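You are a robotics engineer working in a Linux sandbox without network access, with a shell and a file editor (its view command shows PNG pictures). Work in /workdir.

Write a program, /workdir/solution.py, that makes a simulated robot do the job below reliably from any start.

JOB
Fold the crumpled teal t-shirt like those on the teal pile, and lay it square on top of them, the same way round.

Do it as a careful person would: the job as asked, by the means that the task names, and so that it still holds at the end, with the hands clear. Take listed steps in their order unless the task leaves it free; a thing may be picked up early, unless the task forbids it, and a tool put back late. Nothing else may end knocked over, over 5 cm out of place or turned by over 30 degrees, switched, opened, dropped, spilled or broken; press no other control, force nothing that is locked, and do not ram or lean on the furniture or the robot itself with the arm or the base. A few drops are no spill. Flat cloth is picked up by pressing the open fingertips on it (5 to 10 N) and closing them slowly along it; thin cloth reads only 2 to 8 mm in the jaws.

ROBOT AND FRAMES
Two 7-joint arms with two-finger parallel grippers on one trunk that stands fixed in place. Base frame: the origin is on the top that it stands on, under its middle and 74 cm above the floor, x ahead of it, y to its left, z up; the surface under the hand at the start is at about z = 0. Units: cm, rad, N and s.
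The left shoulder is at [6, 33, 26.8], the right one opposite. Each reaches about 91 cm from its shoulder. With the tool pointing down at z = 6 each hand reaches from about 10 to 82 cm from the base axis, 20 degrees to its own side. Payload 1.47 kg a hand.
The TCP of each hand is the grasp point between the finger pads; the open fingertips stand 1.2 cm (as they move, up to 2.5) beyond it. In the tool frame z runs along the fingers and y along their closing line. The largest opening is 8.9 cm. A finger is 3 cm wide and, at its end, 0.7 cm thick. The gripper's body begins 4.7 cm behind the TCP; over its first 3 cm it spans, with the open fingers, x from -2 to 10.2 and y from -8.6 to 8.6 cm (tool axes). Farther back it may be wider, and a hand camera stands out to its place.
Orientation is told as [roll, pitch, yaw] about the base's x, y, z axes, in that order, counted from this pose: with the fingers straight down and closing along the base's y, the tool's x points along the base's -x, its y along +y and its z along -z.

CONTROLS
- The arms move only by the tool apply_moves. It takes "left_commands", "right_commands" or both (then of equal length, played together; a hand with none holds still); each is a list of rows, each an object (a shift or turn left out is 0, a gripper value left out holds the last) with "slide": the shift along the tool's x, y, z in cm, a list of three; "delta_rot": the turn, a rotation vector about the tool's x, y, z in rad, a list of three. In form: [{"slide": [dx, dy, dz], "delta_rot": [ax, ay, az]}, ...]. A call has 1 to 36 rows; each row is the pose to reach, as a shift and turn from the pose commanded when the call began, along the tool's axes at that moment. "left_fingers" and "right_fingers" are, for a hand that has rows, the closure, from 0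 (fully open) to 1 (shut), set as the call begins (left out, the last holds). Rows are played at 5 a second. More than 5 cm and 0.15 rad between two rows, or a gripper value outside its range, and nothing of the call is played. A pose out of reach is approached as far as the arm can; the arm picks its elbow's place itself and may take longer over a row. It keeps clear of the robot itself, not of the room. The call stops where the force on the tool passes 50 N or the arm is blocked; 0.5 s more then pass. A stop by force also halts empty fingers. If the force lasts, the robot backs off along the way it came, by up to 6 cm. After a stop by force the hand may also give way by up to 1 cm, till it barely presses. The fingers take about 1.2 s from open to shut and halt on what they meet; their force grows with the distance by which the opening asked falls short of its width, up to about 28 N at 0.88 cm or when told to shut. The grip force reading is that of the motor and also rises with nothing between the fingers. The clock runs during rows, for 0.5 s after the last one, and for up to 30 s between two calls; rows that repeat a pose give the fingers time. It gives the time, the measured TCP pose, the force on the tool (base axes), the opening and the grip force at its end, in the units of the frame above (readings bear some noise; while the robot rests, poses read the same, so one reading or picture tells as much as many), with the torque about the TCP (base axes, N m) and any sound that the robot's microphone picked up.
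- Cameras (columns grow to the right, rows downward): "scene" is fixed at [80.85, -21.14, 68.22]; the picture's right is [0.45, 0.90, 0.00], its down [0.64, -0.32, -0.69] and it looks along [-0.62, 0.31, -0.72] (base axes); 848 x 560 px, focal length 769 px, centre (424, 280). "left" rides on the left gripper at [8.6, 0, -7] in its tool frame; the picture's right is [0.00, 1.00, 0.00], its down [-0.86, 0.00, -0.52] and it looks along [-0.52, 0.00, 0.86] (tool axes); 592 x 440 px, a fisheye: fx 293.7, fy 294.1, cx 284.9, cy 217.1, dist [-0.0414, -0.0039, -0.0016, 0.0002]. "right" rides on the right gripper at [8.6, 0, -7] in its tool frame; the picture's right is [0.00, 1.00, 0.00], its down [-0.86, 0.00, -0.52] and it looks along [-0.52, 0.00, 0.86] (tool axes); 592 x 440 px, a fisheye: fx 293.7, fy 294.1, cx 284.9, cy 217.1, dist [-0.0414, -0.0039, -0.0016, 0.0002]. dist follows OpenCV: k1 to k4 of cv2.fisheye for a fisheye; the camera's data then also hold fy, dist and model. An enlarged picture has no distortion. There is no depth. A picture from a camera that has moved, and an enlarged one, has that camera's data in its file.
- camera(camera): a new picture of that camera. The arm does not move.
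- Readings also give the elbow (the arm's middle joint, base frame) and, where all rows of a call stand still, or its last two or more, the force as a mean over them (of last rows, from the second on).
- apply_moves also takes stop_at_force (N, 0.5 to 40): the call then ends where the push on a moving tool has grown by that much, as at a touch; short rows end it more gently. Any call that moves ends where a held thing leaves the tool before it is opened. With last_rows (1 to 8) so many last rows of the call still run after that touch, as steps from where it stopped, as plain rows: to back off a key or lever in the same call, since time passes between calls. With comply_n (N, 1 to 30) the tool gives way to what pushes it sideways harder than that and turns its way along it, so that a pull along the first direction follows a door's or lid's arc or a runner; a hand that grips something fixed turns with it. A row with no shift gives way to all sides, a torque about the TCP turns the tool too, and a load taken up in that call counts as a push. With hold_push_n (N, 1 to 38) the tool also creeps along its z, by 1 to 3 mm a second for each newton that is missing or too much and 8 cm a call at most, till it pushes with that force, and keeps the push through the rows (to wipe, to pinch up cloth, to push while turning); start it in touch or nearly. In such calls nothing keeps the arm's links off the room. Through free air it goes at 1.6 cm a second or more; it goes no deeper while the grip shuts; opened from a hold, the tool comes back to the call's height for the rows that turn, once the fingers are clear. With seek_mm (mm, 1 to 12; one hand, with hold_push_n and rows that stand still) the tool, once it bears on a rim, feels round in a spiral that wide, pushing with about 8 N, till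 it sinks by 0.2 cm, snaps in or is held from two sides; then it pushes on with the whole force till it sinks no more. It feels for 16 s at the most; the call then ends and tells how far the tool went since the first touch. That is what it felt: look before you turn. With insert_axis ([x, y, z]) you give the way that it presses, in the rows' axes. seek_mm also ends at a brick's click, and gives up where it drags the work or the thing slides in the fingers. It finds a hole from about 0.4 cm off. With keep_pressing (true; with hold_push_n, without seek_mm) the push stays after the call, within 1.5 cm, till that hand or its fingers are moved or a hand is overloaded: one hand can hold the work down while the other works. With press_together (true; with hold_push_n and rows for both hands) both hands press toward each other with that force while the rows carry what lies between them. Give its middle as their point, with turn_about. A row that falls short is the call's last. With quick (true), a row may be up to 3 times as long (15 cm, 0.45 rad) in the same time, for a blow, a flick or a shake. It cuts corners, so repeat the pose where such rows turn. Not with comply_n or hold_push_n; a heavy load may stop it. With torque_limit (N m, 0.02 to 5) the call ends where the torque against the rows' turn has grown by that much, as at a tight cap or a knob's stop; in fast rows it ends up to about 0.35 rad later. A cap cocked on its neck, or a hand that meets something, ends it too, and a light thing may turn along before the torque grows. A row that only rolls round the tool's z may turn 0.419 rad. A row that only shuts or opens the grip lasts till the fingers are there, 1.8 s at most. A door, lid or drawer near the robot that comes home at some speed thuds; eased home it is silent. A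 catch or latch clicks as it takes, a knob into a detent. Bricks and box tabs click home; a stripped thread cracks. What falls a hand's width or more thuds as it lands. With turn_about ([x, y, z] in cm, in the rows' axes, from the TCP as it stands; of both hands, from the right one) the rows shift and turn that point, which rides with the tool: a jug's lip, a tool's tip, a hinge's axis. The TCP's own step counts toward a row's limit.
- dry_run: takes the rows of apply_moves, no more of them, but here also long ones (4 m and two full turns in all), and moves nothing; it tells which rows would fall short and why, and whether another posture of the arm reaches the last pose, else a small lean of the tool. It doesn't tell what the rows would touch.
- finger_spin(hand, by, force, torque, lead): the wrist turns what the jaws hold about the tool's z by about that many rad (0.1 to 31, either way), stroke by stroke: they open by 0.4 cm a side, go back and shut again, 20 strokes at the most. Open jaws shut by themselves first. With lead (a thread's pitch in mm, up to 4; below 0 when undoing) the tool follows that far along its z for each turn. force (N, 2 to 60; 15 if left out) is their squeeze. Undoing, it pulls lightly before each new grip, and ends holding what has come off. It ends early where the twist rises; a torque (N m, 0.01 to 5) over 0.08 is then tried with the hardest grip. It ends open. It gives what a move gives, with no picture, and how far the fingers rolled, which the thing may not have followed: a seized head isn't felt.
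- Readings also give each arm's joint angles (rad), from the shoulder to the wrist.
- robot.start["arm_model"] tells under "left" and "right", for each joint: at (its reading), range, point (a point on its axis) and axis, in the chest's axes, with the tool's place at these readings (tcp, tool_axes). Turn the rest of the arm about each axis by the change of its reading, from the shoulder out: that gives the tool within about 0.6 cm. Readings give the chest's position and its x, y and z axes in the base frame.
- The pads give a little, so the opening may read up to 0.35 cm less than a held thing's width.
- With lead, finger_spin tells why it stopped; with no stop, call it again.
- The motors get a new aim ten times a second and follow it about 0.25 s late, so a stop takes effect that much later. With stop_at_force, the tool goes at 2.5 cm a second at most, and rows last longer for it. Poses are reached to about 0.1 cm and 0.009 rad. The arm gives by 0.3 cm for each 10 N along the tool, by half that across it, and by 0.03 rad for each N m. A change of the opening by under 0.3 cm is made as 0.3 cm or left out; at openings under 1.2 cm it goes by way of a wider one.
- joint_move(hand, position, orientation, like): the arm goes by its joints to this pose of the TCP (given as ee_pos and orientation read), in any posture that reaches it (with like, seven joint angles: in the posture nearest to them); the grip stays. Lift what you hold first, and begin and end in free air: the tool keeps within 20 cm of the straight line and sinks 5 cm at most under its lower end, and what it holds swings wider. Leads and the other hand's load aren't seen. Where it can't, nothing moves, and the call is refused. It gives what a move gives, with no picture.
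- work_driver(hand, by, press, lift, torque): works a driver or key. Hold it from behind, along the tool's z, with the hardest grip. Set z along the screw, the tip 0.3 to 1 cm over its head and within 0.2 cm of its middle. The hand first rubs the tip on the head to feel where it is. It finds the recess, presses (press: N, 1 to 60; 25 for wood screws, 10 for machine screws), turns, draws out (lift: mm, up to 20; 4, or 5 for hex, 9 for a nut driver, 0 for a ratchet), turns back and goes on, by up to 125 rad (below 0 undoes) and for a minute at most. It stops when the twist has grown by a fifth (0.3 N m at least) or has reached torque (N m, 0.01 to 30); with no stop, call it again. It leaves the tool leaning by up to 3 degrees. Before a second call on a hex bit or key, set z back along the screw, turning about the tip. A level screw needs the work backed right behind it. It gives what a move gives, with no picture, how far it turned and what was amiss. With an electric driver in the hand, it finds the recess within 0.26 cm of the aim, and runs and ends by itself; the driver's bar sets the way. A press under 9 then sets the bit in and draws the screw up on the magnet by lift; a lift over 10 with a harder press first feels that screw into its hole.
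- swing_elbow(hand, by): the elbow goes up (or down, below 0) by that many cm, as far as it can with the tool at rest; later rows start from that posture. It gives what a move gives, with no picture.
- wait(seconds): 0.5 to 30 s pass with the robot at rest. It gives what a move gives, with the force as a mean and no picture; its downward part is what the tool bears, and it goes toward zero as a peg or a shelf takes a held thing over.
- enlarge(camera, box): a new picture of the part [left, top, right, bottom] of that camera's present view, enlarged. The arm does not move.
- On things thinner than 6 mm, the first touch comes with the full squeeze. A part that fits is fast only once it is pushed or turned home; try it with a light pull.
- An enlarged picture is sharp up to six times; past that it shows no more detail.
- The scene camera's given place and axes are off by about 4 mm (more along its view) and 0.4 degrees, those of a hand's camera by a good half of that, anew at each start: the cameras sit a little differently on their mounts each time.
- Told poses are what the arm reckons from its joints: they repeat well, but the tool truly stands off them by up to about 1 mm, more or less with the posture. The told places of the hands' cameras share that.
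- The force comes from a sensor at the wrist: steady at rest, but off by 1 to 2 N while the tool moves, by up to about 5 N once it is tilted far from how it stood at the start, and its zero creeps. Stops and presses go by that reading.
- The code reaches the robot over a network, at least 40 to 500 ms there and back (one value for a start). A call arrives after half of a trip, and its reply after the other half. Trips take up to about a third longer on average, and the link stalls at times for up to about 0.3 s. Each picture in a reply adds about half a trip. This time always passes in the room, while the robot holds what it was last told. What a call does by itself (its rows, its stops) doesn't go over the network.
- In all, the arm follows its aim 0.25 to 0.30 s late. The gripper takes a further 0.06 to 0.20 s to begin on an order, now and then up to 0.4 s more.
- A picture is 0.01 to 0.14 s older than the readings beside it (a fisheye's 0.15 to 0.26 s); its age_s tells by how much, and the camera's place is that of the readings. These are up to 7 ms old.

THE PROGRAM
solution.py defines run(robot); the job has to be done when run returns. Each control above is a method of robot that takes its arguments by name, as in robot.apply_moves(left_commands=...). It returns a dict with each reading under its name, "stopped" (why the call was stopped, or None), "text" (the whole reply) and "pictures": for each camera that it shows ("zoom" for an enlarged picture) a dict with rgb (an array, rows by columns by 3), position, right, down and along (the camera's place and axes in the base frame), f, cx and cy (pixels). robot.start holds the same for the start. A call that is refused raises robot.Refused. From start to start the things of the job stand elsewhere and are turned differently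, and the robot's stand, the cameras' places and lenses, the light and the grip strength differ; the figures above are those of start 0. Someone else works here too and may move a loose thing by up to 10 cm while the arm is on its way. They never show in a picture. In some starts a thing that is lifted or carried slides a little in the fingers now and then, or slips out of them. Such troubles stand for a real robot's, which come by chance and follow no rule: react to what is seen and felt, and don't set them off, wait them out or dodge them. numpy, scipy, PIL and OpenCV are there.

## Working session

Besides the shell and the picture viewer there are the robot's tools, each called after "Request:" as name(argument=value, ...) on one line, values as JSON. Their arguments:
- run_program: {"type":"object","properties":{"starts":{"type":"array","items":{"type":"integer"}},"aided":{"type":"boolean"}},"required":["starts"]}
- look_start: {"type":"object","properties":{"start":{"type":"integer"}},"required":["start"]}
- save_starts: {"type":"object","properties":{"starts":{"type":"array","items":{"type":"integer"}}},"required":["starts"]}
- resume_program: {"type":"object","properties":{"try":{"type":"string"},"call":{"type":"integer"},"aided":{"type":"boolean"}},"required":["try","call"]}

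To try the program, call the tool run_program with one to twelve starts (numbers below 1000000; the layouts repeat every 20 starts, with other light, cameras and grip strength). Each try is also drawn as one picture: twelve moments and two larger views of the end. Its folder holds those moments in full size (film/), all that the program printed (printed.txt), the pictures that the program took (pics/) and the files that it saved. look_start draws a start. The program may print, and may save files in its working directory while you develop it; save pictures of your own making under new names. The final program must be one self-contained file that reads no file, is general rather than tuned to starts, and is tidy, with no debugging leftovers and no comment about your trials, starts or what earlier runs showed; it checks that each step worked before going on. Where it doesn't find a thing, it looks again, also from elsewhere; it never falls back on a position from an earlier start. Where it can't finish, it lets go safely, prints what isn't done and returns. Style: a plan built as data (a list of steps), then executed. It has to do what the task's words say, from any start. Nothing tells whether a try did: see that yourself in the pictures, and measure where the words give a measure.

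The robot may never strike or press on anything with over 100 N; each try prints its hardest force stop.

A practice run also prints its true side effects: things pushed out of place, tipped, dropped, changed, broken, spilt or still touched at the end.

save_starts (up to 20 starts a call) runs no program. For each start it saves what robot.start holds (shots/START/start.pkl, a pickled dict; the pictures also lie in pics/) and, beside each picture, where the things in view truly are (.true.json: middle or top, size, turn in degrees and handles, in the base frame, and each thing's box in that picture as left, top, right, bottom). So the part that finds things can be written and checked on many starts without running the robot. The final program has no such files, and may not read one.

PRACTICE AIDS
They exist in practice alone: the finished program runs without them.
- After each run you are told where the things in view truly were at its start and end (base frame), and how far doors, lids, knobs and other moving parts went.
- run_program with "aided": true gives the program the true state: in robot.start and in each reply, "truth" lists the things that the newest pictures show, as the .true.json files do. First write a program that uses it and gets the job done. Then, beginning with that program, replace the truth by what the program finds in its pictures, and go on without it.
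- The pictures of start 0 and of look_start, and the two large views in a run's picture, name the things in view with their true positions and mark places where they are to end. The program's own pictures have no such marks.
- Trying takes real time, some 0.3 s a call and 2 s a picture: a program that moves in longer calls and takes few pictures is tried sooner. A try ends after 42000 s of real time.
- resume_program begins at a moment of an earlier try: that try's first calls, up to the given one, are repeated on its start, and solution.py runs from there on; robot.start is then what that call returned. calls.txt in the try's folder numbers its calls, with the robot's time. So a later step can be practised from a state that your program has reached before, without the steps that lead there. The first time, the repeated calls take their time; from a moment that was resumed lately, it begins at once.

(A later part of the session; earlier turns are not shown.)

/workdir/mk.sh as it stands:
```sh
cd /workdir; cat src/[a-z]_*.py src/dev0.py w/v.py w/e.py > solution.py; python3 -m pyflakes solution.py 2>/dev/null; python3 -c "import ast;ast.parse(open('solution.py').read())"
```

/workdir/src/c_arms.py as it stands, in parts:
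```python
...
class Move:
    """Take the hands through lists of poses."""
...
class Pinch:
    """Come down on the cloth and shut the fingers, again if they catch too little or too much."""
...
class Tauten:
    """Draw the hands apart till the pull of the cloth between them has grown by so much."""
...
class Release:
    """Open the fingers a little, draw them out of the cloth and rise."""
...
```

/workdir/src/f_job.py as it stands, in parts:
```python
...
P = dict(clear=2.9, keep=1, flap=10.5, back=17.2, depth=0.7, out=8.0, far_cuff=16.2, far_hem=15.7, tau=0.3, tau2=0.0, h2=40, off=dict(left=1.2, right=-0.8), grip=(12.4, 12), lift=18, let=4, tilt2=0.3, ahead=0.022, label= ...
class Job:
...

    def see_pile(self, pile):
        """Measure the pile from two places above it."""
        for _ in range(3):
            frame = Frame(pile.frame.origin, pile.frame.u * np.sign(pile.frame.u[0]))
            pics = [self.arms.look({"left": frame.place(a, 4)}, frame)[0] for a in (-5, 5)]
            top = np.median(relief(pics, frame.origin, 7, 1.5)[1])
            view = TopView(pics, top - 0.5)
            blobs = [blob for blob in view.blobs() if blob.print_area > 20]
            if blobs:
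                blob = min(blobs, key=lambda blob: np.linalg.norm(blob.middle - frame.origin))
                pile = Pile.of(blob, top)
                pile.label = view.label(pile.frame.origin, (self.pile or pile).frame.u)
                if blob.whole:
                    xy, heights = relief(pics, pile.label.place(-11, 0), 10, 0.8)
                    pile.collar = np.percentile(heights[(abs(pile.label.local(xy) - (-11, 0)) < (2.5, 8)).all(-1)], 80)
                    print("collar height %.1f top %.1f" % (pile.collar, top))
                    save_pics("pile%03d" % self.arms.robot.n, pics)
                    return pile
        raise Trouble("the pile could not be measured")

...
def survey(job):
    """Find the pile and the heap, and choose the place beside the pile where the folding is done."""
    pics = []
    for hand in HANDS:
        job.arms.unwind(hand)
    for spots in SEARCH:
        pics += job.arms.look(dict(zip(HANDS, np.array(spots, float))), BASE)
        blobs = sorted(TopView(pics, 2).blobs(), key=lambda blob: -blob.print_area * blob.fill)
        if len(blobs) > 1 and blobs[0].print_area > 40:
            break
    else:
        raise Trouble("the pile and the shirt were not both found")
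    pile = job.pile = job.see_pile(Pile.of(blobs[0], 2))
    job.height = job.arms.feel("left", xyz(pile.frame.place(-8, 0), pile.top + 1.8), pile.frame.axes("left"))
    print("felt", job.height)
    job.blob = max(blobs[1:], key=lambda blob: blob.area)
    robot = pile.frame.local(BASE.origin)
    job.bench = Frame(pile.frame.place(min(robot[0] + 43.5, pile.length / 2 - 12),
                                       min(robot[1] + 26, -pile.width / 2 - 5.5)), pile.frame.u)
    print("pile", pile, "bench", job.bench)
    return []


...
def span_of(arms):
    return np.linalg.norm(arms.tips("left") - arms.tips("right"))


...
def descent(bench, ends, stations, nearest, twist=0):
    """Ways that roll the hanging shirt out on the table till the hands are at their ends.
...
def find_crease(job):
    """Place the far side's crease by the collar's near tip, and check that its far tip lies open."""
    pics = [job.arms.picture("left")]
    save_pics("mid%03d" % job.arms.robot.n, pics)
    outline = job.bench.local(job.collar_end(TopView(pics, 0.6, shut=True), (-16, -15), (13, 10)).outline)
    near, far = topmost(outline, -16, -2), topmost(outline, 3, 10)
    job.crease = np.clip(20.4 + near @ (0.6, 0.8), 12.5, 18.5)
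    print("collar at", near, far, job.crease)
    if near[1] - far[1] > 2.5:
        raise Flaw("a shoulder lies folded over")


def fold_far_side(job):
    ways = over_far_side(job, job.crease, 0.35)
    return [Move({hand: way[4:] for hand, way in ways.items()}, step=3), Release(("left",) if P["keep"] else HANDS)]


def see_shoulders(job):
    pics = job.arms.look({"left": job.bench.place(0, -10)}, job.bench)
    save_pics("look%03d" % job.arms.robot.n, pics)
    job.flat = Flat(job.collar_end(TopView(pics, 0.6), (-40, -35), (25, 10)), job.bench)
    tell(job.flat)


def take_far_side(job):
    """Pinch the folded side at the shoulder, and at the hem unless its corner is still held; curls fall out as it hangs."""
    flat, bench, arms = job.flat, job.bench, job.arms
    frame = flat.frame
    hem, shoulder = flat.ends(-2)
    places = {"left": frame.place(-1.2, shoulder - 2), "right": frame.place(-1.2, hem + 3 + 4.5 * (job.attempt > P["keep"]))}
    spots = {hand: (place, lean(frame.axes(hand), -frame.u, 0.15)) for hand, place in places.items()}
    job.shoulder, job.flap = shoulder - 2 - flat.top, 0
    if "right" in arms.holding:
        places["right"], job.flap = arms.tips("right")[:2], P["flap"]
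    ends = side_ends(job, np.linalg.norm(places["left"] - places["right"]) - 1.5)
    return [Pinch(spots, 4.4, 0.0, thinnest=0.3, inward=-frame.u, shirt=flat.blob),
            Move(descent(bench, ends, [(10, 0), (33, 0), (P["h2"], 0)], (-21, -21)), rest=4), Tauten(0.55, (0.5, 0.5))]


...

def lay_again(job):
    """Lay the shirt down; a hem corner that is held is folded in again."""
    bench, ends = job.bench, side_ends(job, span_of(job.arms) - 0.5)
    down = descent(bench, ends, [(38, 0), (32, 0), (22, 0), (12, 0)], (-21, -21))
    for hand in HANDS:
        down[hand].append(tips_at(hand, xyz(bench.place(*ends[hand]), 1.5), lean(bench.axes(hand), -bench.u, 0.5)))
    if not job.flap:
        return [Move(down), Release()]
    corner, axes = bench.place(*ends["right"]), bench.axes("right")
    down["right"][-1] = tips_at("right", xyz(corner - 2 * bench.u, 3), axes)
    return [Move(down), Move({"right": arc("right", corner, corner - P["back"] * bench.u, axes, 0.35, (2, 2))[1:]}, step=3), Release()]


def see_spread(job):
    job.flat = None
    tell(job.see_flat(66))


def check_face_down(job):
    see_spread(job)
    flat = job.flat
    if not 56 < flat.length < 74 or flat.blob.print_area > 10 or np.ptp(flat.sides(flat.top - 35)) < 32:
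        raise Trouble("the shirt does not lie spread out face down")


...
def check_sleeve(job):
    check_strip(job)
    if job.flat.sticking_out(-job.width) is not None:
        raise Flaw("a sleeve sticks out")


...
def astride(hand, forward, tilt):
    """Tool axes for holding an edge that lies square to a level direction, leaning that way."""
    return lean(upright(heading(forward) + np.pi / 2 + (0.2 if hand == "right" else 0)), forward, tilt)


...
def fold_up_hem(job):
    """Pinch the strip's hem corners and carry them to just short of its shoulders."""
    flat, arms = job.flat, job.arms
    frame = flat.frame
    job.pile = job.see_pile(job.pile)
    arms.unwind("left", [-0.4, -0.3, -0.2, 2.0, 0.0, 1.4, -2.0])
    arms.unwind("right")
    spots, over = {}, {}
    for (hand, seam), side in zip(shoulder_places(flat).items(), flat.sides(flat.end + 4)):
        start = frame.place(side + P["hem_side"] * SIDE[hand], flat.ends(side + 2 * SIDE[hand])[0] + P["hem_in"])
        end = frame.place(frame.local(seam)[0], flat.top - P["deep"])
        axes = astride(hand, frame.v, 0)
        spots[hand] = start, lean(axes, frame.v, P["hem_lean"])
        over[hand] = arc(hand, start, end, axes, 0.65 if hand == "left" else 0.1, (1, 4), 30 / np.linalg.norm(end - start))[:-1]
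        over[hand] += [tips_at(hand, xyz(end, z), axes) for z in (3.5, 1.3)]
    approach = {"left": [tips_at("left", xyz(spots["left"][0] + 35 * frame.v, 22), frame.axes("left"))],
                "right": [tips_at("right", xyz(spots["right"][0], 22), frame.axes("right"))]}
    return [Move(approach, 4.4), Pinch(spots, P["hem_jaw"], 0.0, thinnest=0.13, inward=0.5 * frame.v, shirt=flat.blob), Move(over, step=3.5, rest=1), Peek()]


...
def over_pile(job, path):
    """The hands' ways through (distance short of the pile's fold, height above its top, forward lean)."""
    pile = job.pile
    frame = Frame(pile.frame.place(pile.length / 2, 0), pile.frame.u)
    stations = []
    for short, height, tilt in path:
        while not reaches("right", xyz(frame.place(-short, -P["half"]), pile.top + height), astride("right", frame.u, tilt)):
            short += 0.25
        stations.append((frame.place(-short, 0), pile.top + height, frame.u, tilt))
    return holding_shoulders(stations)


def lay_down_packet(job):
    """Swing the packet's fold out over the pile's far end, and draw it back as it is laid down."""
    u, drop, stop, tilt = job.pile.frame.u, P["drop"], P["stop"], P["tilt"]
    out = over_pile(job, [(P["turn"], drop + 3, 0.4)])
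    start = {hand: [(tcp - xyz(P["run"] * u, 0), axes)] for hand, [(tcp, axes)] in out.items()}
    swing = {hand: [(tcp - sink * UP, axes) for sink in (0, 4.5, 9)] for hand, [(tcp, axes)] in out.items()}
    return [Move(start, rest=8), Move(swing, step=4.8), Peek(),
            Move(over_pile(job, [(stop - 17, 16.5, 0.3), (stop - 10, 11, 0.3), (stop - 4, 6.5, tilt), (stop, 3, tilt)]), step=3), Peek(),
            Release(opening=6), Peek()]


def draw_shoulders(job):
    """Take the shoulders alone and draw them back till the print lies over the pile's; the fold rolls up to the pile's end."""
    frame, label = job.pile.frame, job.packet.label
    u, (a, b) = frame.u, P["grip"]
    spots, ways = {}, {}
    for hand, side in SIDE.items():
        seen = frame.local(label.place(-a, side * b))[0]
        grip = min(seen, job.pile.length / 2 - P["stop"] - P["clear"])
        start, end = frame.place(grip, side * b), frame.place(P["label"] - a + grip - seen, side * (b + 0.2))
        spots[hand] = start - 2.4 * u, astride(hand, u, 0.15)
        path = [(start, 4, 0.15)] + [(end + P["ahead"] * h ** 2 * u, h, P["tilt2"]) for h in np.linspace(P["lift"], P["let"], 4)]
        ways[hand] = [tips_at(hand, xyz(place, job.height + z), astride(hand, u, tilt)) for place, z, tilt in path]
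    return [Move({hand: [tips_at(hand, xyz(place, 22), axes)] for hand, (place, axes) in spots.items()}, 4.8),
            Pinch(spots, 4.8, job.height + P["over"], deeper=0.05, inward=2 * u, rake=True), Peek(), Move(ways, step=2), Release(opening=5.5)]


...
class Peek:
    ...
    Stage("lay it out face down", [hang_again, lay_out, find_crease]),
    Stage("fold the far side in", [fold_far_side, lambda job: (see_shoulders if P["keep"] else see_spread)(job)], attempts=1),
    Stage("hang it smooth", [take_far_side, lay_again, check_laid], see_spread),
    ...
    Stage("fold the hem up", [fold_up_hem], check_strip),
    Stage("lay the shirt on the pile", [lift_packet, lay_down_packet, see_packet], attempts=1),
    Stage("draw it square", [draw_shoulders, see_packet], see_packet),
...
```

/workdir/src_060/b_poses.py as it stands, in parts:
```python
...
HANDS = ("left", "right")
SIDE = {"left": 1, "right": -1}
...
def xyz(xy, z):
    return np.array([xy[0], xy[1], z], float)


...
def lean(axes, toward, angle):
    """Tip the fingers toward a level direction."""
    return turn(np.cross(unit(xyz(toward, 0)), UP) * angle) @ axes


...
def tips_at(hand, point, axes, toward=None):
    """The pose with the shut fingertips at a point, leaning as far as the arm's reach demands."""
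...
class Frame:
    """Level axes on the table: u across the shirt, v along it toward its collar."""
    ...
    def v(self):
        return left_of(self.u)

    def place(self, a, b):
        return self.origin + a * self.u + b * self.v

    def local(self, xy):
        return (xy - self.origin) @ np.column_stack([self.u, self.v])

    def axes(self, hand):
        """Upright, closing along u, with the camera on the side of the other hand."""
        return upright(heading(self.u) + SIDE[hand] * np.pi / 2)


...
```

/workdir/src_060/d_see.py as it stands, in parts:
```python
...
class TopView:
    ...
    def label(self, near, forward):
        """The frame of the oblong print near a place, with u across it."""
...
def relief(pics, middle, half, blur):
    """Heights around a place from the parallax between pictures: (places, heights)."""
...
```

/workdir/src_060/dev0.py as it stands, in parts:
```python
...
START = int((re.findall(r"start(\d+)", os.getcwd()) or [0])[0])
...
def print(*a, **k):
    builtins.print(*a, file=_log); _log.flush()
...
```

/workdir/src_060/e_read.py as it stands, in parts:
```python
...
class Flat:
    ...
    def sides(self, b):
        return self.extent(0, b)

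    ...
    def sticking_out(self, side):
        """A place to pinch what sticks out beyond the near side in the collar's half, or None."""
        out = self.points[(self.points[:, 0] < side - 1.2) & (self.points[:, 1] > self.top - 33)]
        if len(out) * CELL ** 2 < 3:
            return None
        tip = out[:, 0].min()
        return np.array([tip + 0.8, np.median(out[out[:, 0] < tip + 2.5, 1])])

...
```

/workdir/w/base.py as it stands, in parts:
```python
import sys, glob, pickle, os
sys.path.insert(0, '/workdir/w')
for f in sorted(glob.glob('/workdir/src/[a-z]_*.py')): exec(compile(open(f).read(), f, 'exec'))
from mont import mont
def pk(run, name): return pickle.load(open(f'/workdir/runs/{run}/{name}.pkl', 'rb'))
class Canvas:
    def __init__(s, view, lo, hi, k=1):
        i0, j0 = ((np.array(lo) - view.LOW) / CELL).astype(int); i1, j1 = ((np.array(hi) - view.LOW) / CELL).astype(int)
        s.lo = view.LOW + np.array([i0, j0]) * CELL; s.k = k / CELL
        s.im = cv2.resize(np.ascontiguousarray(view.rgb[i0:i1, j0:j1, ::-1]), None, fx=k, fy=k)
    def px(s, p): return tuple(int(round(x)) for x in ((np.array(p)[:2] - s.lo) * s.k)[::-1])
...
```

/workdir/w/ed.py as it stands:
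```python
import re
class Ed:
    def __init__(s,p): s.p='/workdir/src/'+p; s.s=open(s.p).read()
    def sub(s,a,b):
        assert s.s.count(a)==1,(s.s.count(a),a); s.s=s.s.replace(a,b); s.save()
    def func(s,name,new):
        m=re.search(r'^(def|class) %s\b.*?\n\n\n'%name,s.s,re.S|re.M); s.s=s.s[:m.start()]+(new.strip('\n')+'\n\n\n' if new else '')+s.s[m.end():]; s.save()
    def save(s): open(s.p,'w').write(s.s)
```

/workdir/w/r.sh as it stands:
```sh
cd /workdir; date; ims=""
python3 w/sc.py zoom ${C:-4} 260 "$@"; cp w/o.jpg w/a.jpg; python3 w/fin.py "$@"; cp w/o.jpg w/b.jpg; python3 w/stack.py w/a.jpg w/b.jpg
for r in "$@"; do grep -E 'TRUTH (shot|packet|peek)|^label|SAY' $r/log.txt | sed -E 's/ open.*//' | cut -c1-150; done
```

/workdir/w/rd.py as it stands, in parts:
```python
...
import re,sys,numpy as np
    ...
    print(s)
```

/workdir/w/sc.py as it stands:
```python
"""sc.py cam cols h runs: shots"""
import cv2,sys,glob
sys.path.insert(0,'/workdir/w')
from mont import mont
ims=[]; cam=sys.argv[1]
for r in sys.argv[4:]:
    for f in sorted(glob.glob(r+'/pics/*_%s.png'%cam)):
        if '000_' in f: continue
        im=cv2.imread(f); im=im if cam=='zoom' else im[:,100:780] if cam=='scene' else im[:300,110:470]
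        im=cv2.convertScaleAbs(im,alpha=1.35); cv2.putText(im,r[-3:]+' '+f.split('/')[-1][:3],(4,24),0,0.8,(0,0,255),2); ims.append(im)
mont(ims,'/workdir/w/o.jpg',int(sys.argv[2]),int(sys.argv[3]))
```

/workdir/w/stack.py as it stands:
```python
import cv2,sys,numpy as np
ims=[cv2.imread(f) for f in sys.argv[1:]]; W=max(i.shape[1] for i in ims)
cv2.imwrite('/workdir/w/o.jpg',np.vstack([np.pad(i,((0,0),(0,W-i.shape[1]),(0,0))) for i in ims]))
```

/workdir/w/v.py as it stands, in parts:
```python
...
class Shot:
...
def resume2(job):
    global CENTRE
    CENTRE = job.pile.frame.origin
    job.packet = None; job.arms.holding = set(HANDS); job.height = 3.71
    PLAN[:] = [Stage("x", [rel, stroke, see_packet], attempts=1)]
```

```bash
cd /workdir; cp -r src src_082; cd w; cat > x.py <<'E'
from ed import Ed
e=Ed('f_job.py')
e.sub('np.clip(20.4 + near @ (0.6, 0.8), 12.5, 18.5)','np.clip(21.3 + near @ (0.7, 0.5), 12, 18.5)')
e.sub('Release(("left",) if P["keep"] else HANDS)]','Release()]')
e.func('see_shoulders','')
e.func('side_ends','')
e.func('take_far_side','''
def take_far_side(job):
    """Pinch the far side's crease at both ends and lift the shirt by it; curls fall out as it hangs."""
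    flat, frame = job.flat, job.flat.frame
    hem, shoulder = flat.ends(-2)
    along = {"left": shoulder - 2, "right": hem + (7.5 if job.attempt else 3)}
    spots = {hand: (frame.place(-1.2, b), lean(frame.axes(hand), -frame.u, 0.15)) for hand, b in along.items()}
    job.ends = {"left": np.array([13, along["left"] - flat.top]), "right": np.array([13, along["right"] - flat.top + 1.5])}
    return [Pinch(spots, 4.4, 0.0, thinnest=0.3, inward=-frame.u, shirt=flat.blob),
            Move(descent(job.bench, job.ends, [(10, 0), (33, 0), (40, 0)], (-21, -21)), rest=4), Tauten(0.55, (0.5, 0.5))]
''')
e.func('lay_again','''
def lay_again(job):
    bench, ends = job.bench, job.ends
    ends["right"] = ends["left"] - (0, span_of(job.arms) - 0.5)
    down = descent(bench, ends, [(38, 0), (32, 0), (22, 0), (12, 0)], (-21, -21))
    for hand in HANDS:
        down[hand].append(tips_at(hand, xyz(bench.place(*ends[hand]), 1.5), lean(bench.axes(hand), -bench.u, 0.5)))
    return [Move(down), Release()]
''')
e.sub('lambda job: (see_shoulders if P["keep"] else see_spread)(job)','see_spread')
e.sub('''    if job.flat.sticking_out(-job.width) is not None:''','''    flat = job.flat
    if flat.sticking_out(min(-job.width, flat.sides(flat.top - 35)[0]) - 0.5) is not None:''')
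e.sub('''    print("felt", job.height)
''','''    print("felt", job.height)
''')
e.sub('''        stations.append((frame.place(-short, 0), pile.top + height, frame.u, tilt))''','''        stations.append((frame.place(-short, 0), top + height, frame.u, tilt))''')
e.sub('''-P["half"]), pile.top + height)''','''-P["half"]), top + height)''')
e.sub('''    pile = job.pile
    frame = Frame(pile.frame.place(pile.length / 2, 0), pile.frame.u)''','''    pile, top = job.pile, job.height - 0.2
    frame = Frame(pile.frame.place(pile.length / 2, 0), pile.frame.u)''')
e.sub('def see_pile(self, pile):','def see_pile(self, pile, height=None):')
e.sub('top = np.median(relief(pics, frame.origin, 7, 1.5)[1])','top = height or np.median(relief(pics, frame.origin, 7, 1.5)[1])')
e.sub('job.pile = job.see_pile(job.pile)\n    arms.unwind','job.pile = job.see_pile(job.pile, job.height - 0.2)\n    arms.unwind')
e.func('lay_down_packet','''
def lay_down_packet(job):
    """Swing the packet's fold out over the pile's far end, and draw it back as it is laid down.

    The further the hands' reach falls short of that end, the longer is the backswing.
    """
    pile, u, drop, stop, tilt = job.pile, job.pile.frame.u, P["drop"], P["stop"], P["tilt"]
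    out = over_pile(job, [(P["turn"], drop + 3, 0.4)])
    back = np.clip(1.2 * (pile.length / 2 - pile.frame.local(out["left"][0][0][:2])[0]), 0, P["run"])
    print("back", back)
    swing = [(P["run"], 0)] * bool(back > 1) + [(0, 0), (0, 4.5), (0, 9)]
    start = {hand: [(tcp - xyz((P["run"] - back) * u, 0), axes)] for hand, [(tcp, axes)] in out.items()}
    swing = {hand: [(tcp - xyz(short * u, sink), axes) for short, sink in swing] for hand, [(tcp, axes)] in out.items()}
    return [Move(start, rest=8), Move(swing, step=4.8), Peek(),
            Move(over_pile(job, [(stop - 17, 16.5, 0.3), (stop - 10, 11, 0.3), (stop - 4, 6.5, tilt), (stop, 3, tilt)]), step=3),
            Release(opening=6), Peek()]


def tip_collar_back(job):
    """Pass the shut fingers low over the shoulders, to tip back a collar that has stayed on the chest."""
    frame = job.pile.frame
    path = [(-2, 8), (-2.5, 2.9), (-6, 2.8), (-9, 3.1), (-12, 4), (-12, 9)]
    ways = {hand: [tips_at(hand, xyz(frame.place(a, 9.5 * side), job.height + z), astride(hand, frame.u, 0.3)) for a, z in path]
            for hand, side in SIDE.items()}
    return [Move({hand: way[:1] for hand, way in ways.items()}, 0, rest=2), Move({hand: way[1:] for hand, way in ways.items()}, step=2)]
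''')
e.sub('''        seen = frame.local(label.place(-a, side * b))[0]
        grip = min(seen, job.pile.length / 2 - P["stop"] - P["clear"])
        start, end = frame.place(grip, side * b), frame.place(P["label"] - a + grip - seen, side * (b + 0.2))''',
'''        seen = frame.local(label.place(-a, side * b))[0]
        start, end = frame.place(seen, side * b), frame.place(P["label"] - a, side * (b + 0.2))''')
e.sub('lay_down_packet, see_packet]','lay_down_packet, tip_collar_back, see_packet]')
E
python3 x.py; cd ..; python3 - <<'E'
s=open('w/v.py').read()
s=s.replace('[rel, stroke, see_packet]','[rel, tip_collar_back, lambda job: [Shot()], see_packet, draw_shoulders, lambda job: [Shot()], see_packet]')
open('w/v.py','w').write(s)
E
sh mk.sh
```

```text
(no output)
```

Request:
resume_program(try="082_start266", call=126, aided=true)

```text
start 266: the program ran to its end; ended at 292 s after 37 calls; force stops 0; side effects: none; picture: runs/085_start266/film.png
truly, at the start (base frame, cm): teal t-shirt middle [49.4, -3.4, 2.0], its own corners (two of the hem, then the upper outer ends) [[62.5, -1.5, 0.2], [58.3, 1.5, 0.2], [57.7, -1.7, 0.5], [53.1, 2.7, 6.8]], the middle of its top edge [45.8, -27.9, 0.8], 26% lying open; folded teal t-shirt middle [47.0, 45.0, 2.9], turned 91.0 degrees; folded teal t-shirt middle [46.4, 45.7, 0.9], turned 89.0 degrees
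truly, at the end (base frame, cm): teal t-shirt middle [48.7, 44.5, 5.2], its own corners (two of the hem, then the upper outer ends) [[36.7, 37.5, 4.3], [37.6, 57.7, 4.1], [45.3, 41.7, 5.2], [40.4, 47.0, 5.4]], the middle of its top edge [29.5, 44.7, 4.1], 30% lying open; folded teal t-shirt middle [46.7, 44.9, 2.9], turned 91.0 degrees; folded teal t-shirt middle [46.1, 45.7, 0.9], turned 88.0 degrees
```

```bash
cd /workdir; sh w/r.sh runs/085*
```

```text
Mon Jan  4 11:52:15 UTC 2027
085_start266 u -17.8..18.9 (36.6) v -13.9..14.8 (28.6) fill 0.93 h [4.8 5.6 6.8] top 8.6 neck [-17.2   0.1]
   TRUTH shot [[36.4, 38.0, 5.4], [37.4, 57.7, 4.1], [48.5, 41.8, 4.4], [44.8, 49.1, 4.9]] neck [34.2, 45.5, 4.1]
label [-0.43  0.09] 18.5
   TRUTH packet [[36.4, 38.0, 5.4], [37.4, 57.7, 4.1], [48.5, 41.8, 4.4], [44.8, 49.1, 4.9]] neck [34.2, 45.5, 4.1]
   TRUTH peek [[36.7, 37.7, 5.4], [37.6, 57.6, 4.1], [48.5, 41.8, 4.4], [44.8, 49.1, 4.9]] neck [34.1, 45.0, 4.4]
   TRUTH shot [[36.7, 37.5, 4.3], [37.6, 57.7, 4.1], [45.3, 41.7, 5.2], [40.4, 47.0, 5.4]] neck [29.5, 44.7, 4.1]
label [-3.1 -1.1] 3.0
   TRUTH packet [[36.7, 37.5, 4.3], [37.6, 57.7, 4.1], [45.3, 41.7, 5.2], [40.4, 47.0, 5.4]] neck [29.5, 44.7, 4.1]
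```

View /workdir/w/o.jpg

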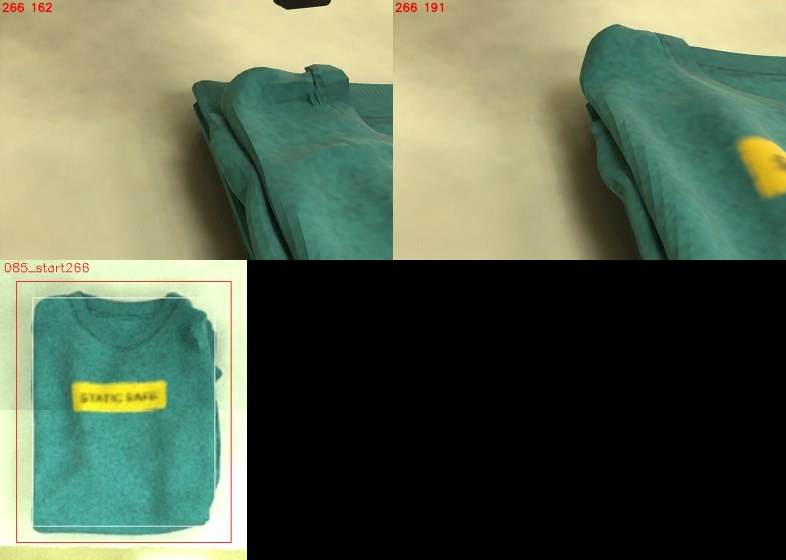

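```bash
cd /workdir; nproc; uptime; ps aux --sort=-%cpu | head -4 | cut -c1-150; cd w; cat > x.py <<'E'
from ed import Ed
e=Ed('f_job.py')
e.sub(''', step=3),
            Release(opening=6), Peek()]''',''', step=3)]''')
e.func('tip_collar_back','''
def tip_collar_back(job):
    """Let go, and pass the fingers low over the shoulders, to tip back a collar that has stayed on the chest."""
    frame = job.pile.frame
    if P["tip"]:
        job.arms.holding.clear()
        job.arms.grip(HANDS, 5, 4)
        path = [(-6.7, 11.7, 4.2, 0.2), (-6.7, 10.5, 3.6, 0.15), (-10.5, 10.5, 3.2, 0.05), (-14, 10.5, 2.6, 0), (-15, 10.5, 9, 0)]
        return [Move({hand: [tips_at(hand, xyz(frame.place(a, b * side), job.height + z), astride(hand, frame.u, tilt)) for a, b, z, tilt in path]
                      for hand, side in SIDE.items()}, step=2), Peek()]
    path = [(-3.3, 8), (-3.6, 3.2), (-8, 3.2), (-11, 4), (-11, 9)]
    ways = {hand: [tips_at(hand, xyz(frame.place(a, 9.5 * side), job.height + z), astride(hand, frame.u, 0.3)) for a, z in path]
            for hand, side in SIDE.items()}
    return [Release(opening=6), Peek(), Move({hand: way[:1] for hand, way in ways.items()}, 0, rest=2), Move({hand: way[1:] for hand, way in ways.items()}, step=2), Peek()]
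''')
e.sub('''        seen = frame.local(label.place(-a, side * b))[0]
''','''        seen = max(frame.local(label.place(-a, side * b))[0], job.pile.length / 2 - P["stop"] - 3.5)
''')
E
python3 x.py; cd ..; cp w/v.py w/v_shot.py; cat > w/v.py <<'E'
def vary():
    P["tip"] = (START // 2) % 2
def resume2(job):
    pass
E
sh mk.sh
```

```text
2
 11:52:44 up 14:49,  0 users,  load average: 0.03, 0.03, 0.00
USER       PID %CPU %MEM    VSZ   RSS TTY      STAT START   TIME COMMAND
root         1  0.2  0.3  65700 13764 ?        S<Ll Jan03   2:33 /process_api --firecracker-init --addr 0.0.0.0:2024 --max-ws-buffer-size 32768 --bloc
root     10259  0.1  0.0      0     0 ?        I    10:59   0:06 [kdamond.0]
```

Request:
run_program(starts=[272,274,275,276,278,279,280,281,283,284,287,289], aided=true)

```text
start 272: the program ran to its end; ended at 244 s after 149 calls; force stops 0; side effects: none; picture: runs/086_start272/film.png
truly, at the start (base frame, cm): teal t-shirt middle [43.6, -1.8, 2.0], its own corners (two of the hem, then the upper outer ends) [[56.6, 0.2, 0.2], [52.4, 3.2, 0.2], [51.9, -0.1, 0.5], [47.2, 4.3, 6.8]], the middle of its top edge [40.2, -26.3, 0.8], 26% lying open; folded teal t-shirt middle [37.0, 44.9, 2.9], turned 91.0 degrees; folded teal t-shirt middle [36.4, 45.7, 0.9], turned 89.0 degrees
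truly, at the end (base frame, cm): teal t-shirt middle [38.8, 44.5, 5.4], its own corners (two of the hem, then the upper outer ends) [[25.3, 38.5, 4.5], [23.4, 53.9, 4.8], [31.1, 46.3, 4.4], [29.1, 43.9, 4.5]], the middle of its top edge [21.3, 44.8, 4.1], 29% lying open; folded teal t-shirt middle [37.0, 44.9, 2.9], turned 91.0 degrees; folded teal t-shirt middle [36.4, 45.7, 0.9], turned 89.0 degrees

start 274: the program ran to its end; ended at 240 s after 145 calls; force stops 0; side effects: none; picture: runs/086_start274/film.png
truly, at the start (base frame, cm): teal t-shirt middle [45.1, -3.2, 2.0], its own corners (two of the hem, then the upper outer ends) [[56.9, 2.8, 0.2], [52.0, 4.3, 0.2], [52.5, 1.0, 0.5], [46.7, 3.7, 6.8]], the middle of its top edge [49.5, -27.5, 0.8], 26% lying open; folded teal t-shirt middle [47.0, 45.0, 2.9], turned 91.0 degrees
truly, at the end (base frame, cm): teal t-shirt middle [47.7, 43.9, 5.3], its own corners (two of the hem, then the upper outer ends) [[31.3, 37.5, 5.4], [36.6, 48.0, 6.4], [43.4, 41.0, 4.8], [43.3, 49.5, 7.4]], the middle of its top edge [31.6, 43.8, 4.1], 27% lying open; folded teal t-shirt middle [47.0, 45.0, 2.9], turned 91.0 degrees; folded teal t-shirt middle [46.4, 45.7, 0.9], turned 89.0 degrees

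start 275: the program ran to its end; ended at 260 s after 144 calls; force stops 0; side effects: none; picture: runs/086_start275/film.png
truly, at the start (base frame, cm): teal t-shirt middle [48.3, 0.2, 2.0], its own corners (two of the hem, then the upper outer ends) [[61.4, 2.3, 0.2], [57.1, 5.2, 0.2], [56.7, 2.0, 0.5], [51.9, 6.3, 6.8]], the middle of its top edge [45.2, -24.4, 0.8], 26% lying open; folded teal t-shirt middle [47.0, 44.9, 2.9], turned 91.0 degrees; folded teal t-shirt middle [46.4, 45.7, 0.9], turned 89.0 degrees
truly, at the end (base frame, cm): teal t-shirt middle [49.7, 44.2, 5.2], its own corners (two of the hem, then the upper outer ends) [[36.8, 37.2, 4.4], [38.3, 54.7, 4.9], [44.8, 44.1, 4.6], [38.9, 43.6, 4.8]], the middle of its top edge [31.1, 44.0, 4.1], 31% lying open; folded teal t-shirt middle [47.0, 44.9, 2.9], turned 91.0 degrees; folded teal t-shirt middle [46.4, 45.7, 0.9], turned 89.0 degrees

start 276: the program ran to its end; ended at 291 s after 175 calls; force stops 0; side effects: none; picture: runs/086_start276/film.png
truly, at the start (base frame, cm): teal t-shirt middle [44.3, 3.7, 2.0], its own corners (two of the hem, then the upper outer ends) [[56.9, 7.7, 0.2], [52.3, 10.0, 0.2], [52.3, 6.7, 0.5], [46.9, 10.3, 6.8]], the middle of its top edge [44.8, -21.0, 0.8], 26% lying open; folded teal t-shirt middle [42.0, 49.9, 2.9], turned 91.0 degrees; folded teal t-shirt middle [41.4, 50.7, 0.9], turned 89.0 degrees
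truly, at the end (base frame, cm): teal t-shirt middle [41.9, 50.7, 5.4], its own corners (two of the hem, then the upper outer ends) [[29.9, 42.0, 5.3], [27.3, 61.1, 5.0], [36.4, 49.8, 4.5], [36.4, 52.9, 5.9]], the middle of its top edge [24.7, 48.0, 4.1], 30% lying open; folded teal t-shirt middle [42.0, 49.9, 2.9], turned 91.0 degrees; folded teal t-shirt middle [41.4, 50.7, 0.9], turned 89.0 degrees
hang it smooth: the hem is curled
hang it smooth: the hem is curled
hang it smooth: the hem is curled

start 278: the program ran to its end; ended at 278 s after 149 calls; force stops 0; side effects: none; picture: runs/086_start278/film.png
truly, at the start (base frame, cm): teal t-shirt middle [48.4, 8.6, 2.0], its own corners (two of the hem, then the upper outer ends) [[61.6, 9.6, 0.2], [57.6, 12.9, 0.2], [56.8, 9.6, 0.5], [52.5, 14.3, 6.8]], the middle of its top edge [43.1, -15.6, 0.8], 26% lying open
truly, at the end (base frame, cm): teal t-shirt middle [47.2, 49.5, 5.8], its own corners (two of the hem, then the upper outer ends) [[28.9, 42.9, 4.2], [35.2, 58.1, 4.4], [44.5, 48.7, 5.0], [43.6, 53.9, 6.7]], the middle of its top edge [31.4, 50.1, 4.1], 26% lying open; folded teal t-shirt middle [47.0, 50.0, 2.9], turned 91.0 degrees; folded teal t-shirt middle [46.4, 50.7, 0.9], turned 89.0 degrees

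start 279: the program ran to its end; ended at 237 s after 142 calls; force stops 0; side effects: none; picture: runs/086_start279/film.png
truly, at the start (base frame, cm): teal t-shirt middle [41.6, 6.7, 2.0], its own corners (two of the hem, then the upper outer ends) [[54.1, 11.0, 0.2], [49.4, 13.2, 0.2], [49.5, 9.9, 0.5], [44.1, 13.3, 6.8]], the middle of its top edge [42.7, -18.1, 0.8], 26% lying open; folded teal t-shirt middle [42.0, 49.9, 2.9], turned 91.0 degrees; folded teal t-shirt middle [41.4, 50.7, 0.9], turned 89.0 degrees
truly, at the end (base frame, cm): teal t-shirt middle [44.6, 49.9, 5.2], its own corners (two of the hem, then the upper outer ends) [[32.6, 43.3, 4.7], [32.9, 57.7, 4.4], [37.7, 48.3, 5.2], [36.1, 53.7, 5.8]], the middle of its top edge [25.6, 49.5, 4.1], 30% lying open; folded teal t-shirt middle [42.0, 49.9, 2.9], turned 91.0 degrees; folded teal t-shirt middle [41.4, 50.7, 0.9], turned 89.0 degrees

start 280: the program ran to its end; ended at 254 s after 148 calls; force stops 0; side effects: none; picture: runs/086_start280/film.png
truly, at the start (base frame, cm): teal t-shirt middle [47.2, 4.0, 2.0], its own corners (two of the hem, then the upper outer ends) [[60.3, 6.0, 0.2], [56.1, 9.0, 0.2], [55.6, 5.7, 0.5], [50.9, 10.1, 6.8]], the middle of its top edge [43.9, -20.6, 0.8], 26% lying open; folded teal t-shirt middle [47.0, 44.9, 2.9], turned 91.0 degrees; folded teal t-shirt middle [46.4, 45.7, 0.9], turned 89.0 degrees
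truly, at the end (base frame, cm): teal t-shirt middle [49.7, 43.9, 5.2], its own corners (two of the hem, then the upper outer ends) [[35.3, 35.6, 4.9], [38.0, 55.4, 4.1], [42.5, 43.7, 4.2], [39.5, 46.5, 5.2]], the middle of its top edge [31.3, 45.2, 4.1], 30% lying open; folded teal t-shirt middle [47.0, 44.9, 2.9], turned 91.0 degrees; folded teal t-shirt middle [46.4, 45.7, 0.9], turned 89.0 degrees

start 281: the program ran to its end; ended at 299 s after 152 calls; force stops 0; side effects: none; picture: runs/086_start281/film.png
truly, at the start (base frame, cm): teal t-shirt middle [46.5, -11.9, 2.0], its own corners (two of the hem, then the upper outer ends) [[59.4, -9.2, 0.2], [55.0, -6.4, 0.2], [54.7, -9.7, 0.5], [49.8, -5.6, 6.8]], the middle of its top edge [44.5, -36.6, 0.8], 26% lying open; folded teal t-shirt middle [42.0, 34.9, 2.9], turned 91.0 degrees; folded teal t-shirt middle [41.4, 35.7, 0.9], turned 89.0 degrees
truly, at the end (base frame, cm): teal t-shirt middle [42.3, 34.1, 5.3], its own corners (two of the hem, then the upper outer ends) [[24.1, 26.0, 4.8], [30.1, 42.7, 4.8], [39.8, 33.7, 6.0], [37.1, 38.0, 6.0]], the middle of its top edge [24.8, 34.5, 4.1], 29% lying open; folded teal t-shirt middle [42.0, 34.9, 2.9], turned 91.0 degrees; folded teal t-shirt middle [41.4, 35.7, 0.9], turned 89.0 degrees

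start 283: the program ran to its end; ended at 321 s after 151 calls; force stops 0; side effects: none; picture: runs/086_start283/film.png
truly, at the start (base frame, cm): teal t-shirt middle [51.4, -4.5, 2.0], its own corners (two of the hem, then the upper outer ends) [[64.6, -3.5, 0.2], [60.6, -0.2, 0.2], [59.9, -3.4, 0.5], [55.6, 1.3, 6.8]], the middle of its top edge [46.0, -28.6, 0.8], 26% lying open; folded teal t-shirt middle [47.0, 44.9, 2.9], turned 91.0 degrees; folded teal t-shirt middle [46.4, 45.7, 0.9], turned 89.0 degrees
truly, at the end (base frame, cm): teal t-shirt middle [49.8, 45.0, 5.2], its own corners (two of the hem, then the upper outer ends) [[36.3, 36.6, 4.1], [38.4, 51.2, 4.7], [43.1, 43.4, 4.4], [40.6, 45.9, 5.7]], the middle of its top edge [31.7, 45.2, 4.1], 29% lying open; folded teal t-shirt middle [47.0, 44.9, 2.9], turned 91.0 degrees; folded teal t-shirt middle [46.4, 45.7, 0.9], turned 89.0 degrees

start 284: the program ran to its end; ended at 264 s after 150 calls; force stops 0; side effects: none; picture: runs/086_start284/film.png
truly, at the start (base frame, cm): teal t-shirt middle [47.1, 2.4, 2.0], its own corners (two of the hem, then the upper outer ends) [[60.2, 3.5, 0.2], [56.3, 6.8, 0.2], [55.5, 3.5, 0.5], [51.2, 8.2, 6.8]], the middle of its top edge [41.9, -21.8, 0.8], 26% lying open; folded teal t-shirt middle [47.0, 49.9, 2.9], turned 91.0 degrees; folded teal t-shirt middle [46.4, 50.7, 0.9], turned 89.0 degrees
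truly, at the end (base frame, cm): teal t-shirt middle [48.9, 48.9, 5.6], its own corners (two of the hem, then the upper outer ends) [[37.5, 41.1, 4.8], [37.0, 64.7, 4.4], [43.1, 54.0, 4.4], [42.6, 48.7, 4.5]], the middle of its top edge [31.2, 49.0, 4.1], 28% lying open; folded teal t-shirt middle [47.0, 49.9, 2.9], turned 91.0 degrees; folded teal t-shirt middle [46.4, 50.7, 0.9], turned 89.0 degrees

start 287: the program ran to its end; ended at 145 s after 71 calls; force stops 0; side effects: none; picture: runs/086_start287/film.png
truly, at the start (base frame, cm): teal t-shirt middle [49.2, -9.0, 2.0], its own corners (two of the hem, then the upper outer ends) [[62.4, -8.9, 0.2], [58.7, -5.4, 0.2], [57.7, -8.5, 0.5], [53.7, -3.5, 6.8]], the middle of its top edge [42.3, -32.8, 0.8], 26% lying open; folded teal t-shirt middle [47.0, 35.0, 2.9], turned 91.0 degrees; folded teal t-shirt middle [46.4, 35.7, 0.9], turned 89.0 degrees
truly, at the end (base frame, cm): teal t-shirt middle [39.5, -17.0, 0.7], its own corners (two of the hem, then the upper outer ends) [[51.7, -53.2, 0.7], [22.8, -51.8, 0.5], [18.0, -5.1, 0.1], [38.7, 1.1, 1.1]], the middle of its top edge [42.6, 13.3, 0.2], 69% lying open; folded teal t-shirt middle [47.0, 35.0, 2.9], turned 91.0 degrees; folded teal t-shirt middle [46.4, 35.7, 0.9], turned 89.0 degrees
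hang it smooth: a pose is out of reach
Gave up: a pose is out of reach. Not done: hang it smooth; fold the near side in; turn the sleeve in; bring the hem within reach; fold the hem up; lay

start 289: the program ran to its end; ended at 274 s after 153 calls; force stops 0; side effects: none; picture: runs/086_start289/film.png
truly, at the start (base frame, cm): teal t-shirt middle [47.6, -0.4, 2.0], its own corners (two of the hem, then the upper outer ends) [[60.8, -1.4, 0.2], [57.3, 2.5, 0.2], [56.1, -0.6, 0.5], [52.5, 4.7, 6.8]], the middle of its top edge [38.8, -23.5, 0.8], 26% lying open; folded teal t-shirt middle [47.0, 45.0, 2.9], turned 91.0 degrees
truly, at the end (base frame, cm): teal t-shirt middle [49.4, 44.9, 5.2], its own corners (two of the hem, then the upper outer ends) [[35.8, 37.3, 4.8], [39.2, 53.7, 5.4], [42.9, 43.2, 4.4], [41.1, 46.1, 5.2]], the middle of its top edge [31.8, 45.0, 4.1], 30% lying open; folded teal t-shirt middle [46.9, 45.0, 2.9], turned 91.0 degrees; folded teal t-shirt middle [46.3, 45.7, 0.9], turned 89.0 degrees
```

```bash
cd /workdir; python3 w/fin.py runs/086*; python3 w/rd.py runs/086*; for r in runs/086*; do echo ${r: -3} $(grep -o "med [0-9.]*" $r/log.txt | head -3) $(grep "^back" $r/log.txt | cut -c1-8) $(sed -n '/== tip_collar/,/== see_packet/p' $r/log.txt | grep -o -E "neck \[[^]]*"); done
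```

```text
086_start272 u -17.5..18.2 (35.8) v -14.5..13.9 (28.4) fill 0.92 h [4.6 5.6 7.2] top 8.6 neck [-15.7   0.2]
086_start274 u -17.0..17.6 (34.6) v -15.9..14.0 (29.9) fill 0.89 h [6.2 7.  7.8] top 8.1 neck [-15.4  -0.9]
086_start275 u -17.8..19.4 (37.1) v -17.0..14.2 (31.2) fill 0.90 h [5.4 6.4 7.4] top 7.7 neck [-15.9  -0.6]
086_start276 u -19.0..18.1 (37.1) v -16.6..16.6 (33.2) fill 0.84 h [6.2 7.  7.6] top 8.2 neck [-17.3  -1.6]
086_start278 u -18.4..17.2 (35.6) v -14.8..14.9 (29.6) fill 0.87 h [6.2 7.4 8.2] top 9.2 neck [-15.6   0.4]
086_start279 u -17.8..19.0 (36.8) v -14.4..14.6 (29.0) fill 0.92 h [5.  6.2 6.8] top 7.5 neck [-16.4  -0.1]
086_start280 u -17.4..19.8 (37.1) v -16.5..13.6 (30.1) fill 0.89 h [5.  5.8 6.6] top 8.3 neck [-15.7   0.6]
086_start281 u -19.1..17.4 (36.5) v -16.1..15.0 (31.1) fill 0.87 h [5.4 6.2 7. ] top 7.6 neck [-17.2  -0.1]
086_start283 u -17.1..19.4 (36.5) v -15.2..14.0 (29.2) fill 0.90 h [4.8 5.8 6.8] top 7.9 neck [-15.3   0.6]
086_start284 u -17.1..18.2 (35.4) v -15.8..14.0 (29.8) fill 0.89 h [5.2 6.4 7.8] top 8.9 neck [-15.8  -0.6]
runs/086_start287 no end
086_start289 u -17.0..18.6 (35.6) v -15.1..14.5 (29.6) fill 0.93 h [5.4 6.2 7.2] top 8.0 neck [-15.1   0.3]
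272 med 64.2 med 67.8 med 68.1 back 0.0 neck [30.5, 45.5, 5.6 neck [24.4, 44.9, 4.1
274 med 61.1 med 67.2 med 67.4 back 0.0 neck [35.5, 44.5, 4.5
275 med 64.4 med 67.5 med 67.6 back 0.0 neck [34.9, 45.0, 4.1
276 med 62.0 med 65.6 med 65.4 back 0.0 neck [38.1, 47.9, 6.8 neck [28.6, 47.8, 4.1
278 med 62.2 med 66.8 med 66.6 back 6.2 neck [36.4, 50.1, 4.1
279 med 65.4 med 68.2 med 68.2 back 0.0 neck [30.3, 49.6, 4.1
280 med 63.9 med 66.5 med 66.5 back 0.0 neck [37.1, 45.1, 7.3 neck [34.0, 45.2, 4.1
281 med 63.7 med 67.7 med 67.7 back 0.0 neck [30.4, 34.5, 4.1 neck [30.1, 34.1, 4.1
283 med 61.5 med 66.8 med 66.5 back 0.0 neck [34.5, 45.4, 4.1
284 med 64.3 med 67.7 med 68.0 back 5.6 neck [39.7, 49.7, 7.1 neck [34.4, 49.3, 4.1
287 med 58.0
289 med 63.2 med 67.8 med 67.7 back 0.0 neck [34.6, 43.9, 4.1 neck [34.4, 44.2, 4.1Traceback (most recent call last):
  File "/workdir/w/rd.py", line 8, in <module>
    g=re.search(r'== lay_down_packet\n.*? w(\S+) .*? w(\S+) ',log).groups(); s=r[-3:]+' g%s/%s'%g
      ^^^^^^^^^^^^^^^^^^^^^^^^^^^^^^^^^^^^^^^^^^^^^^^^^^^^^^^^^^^^^^^^^^^
AttributeError: 'NoneType' object has no attribute 'groups'
```

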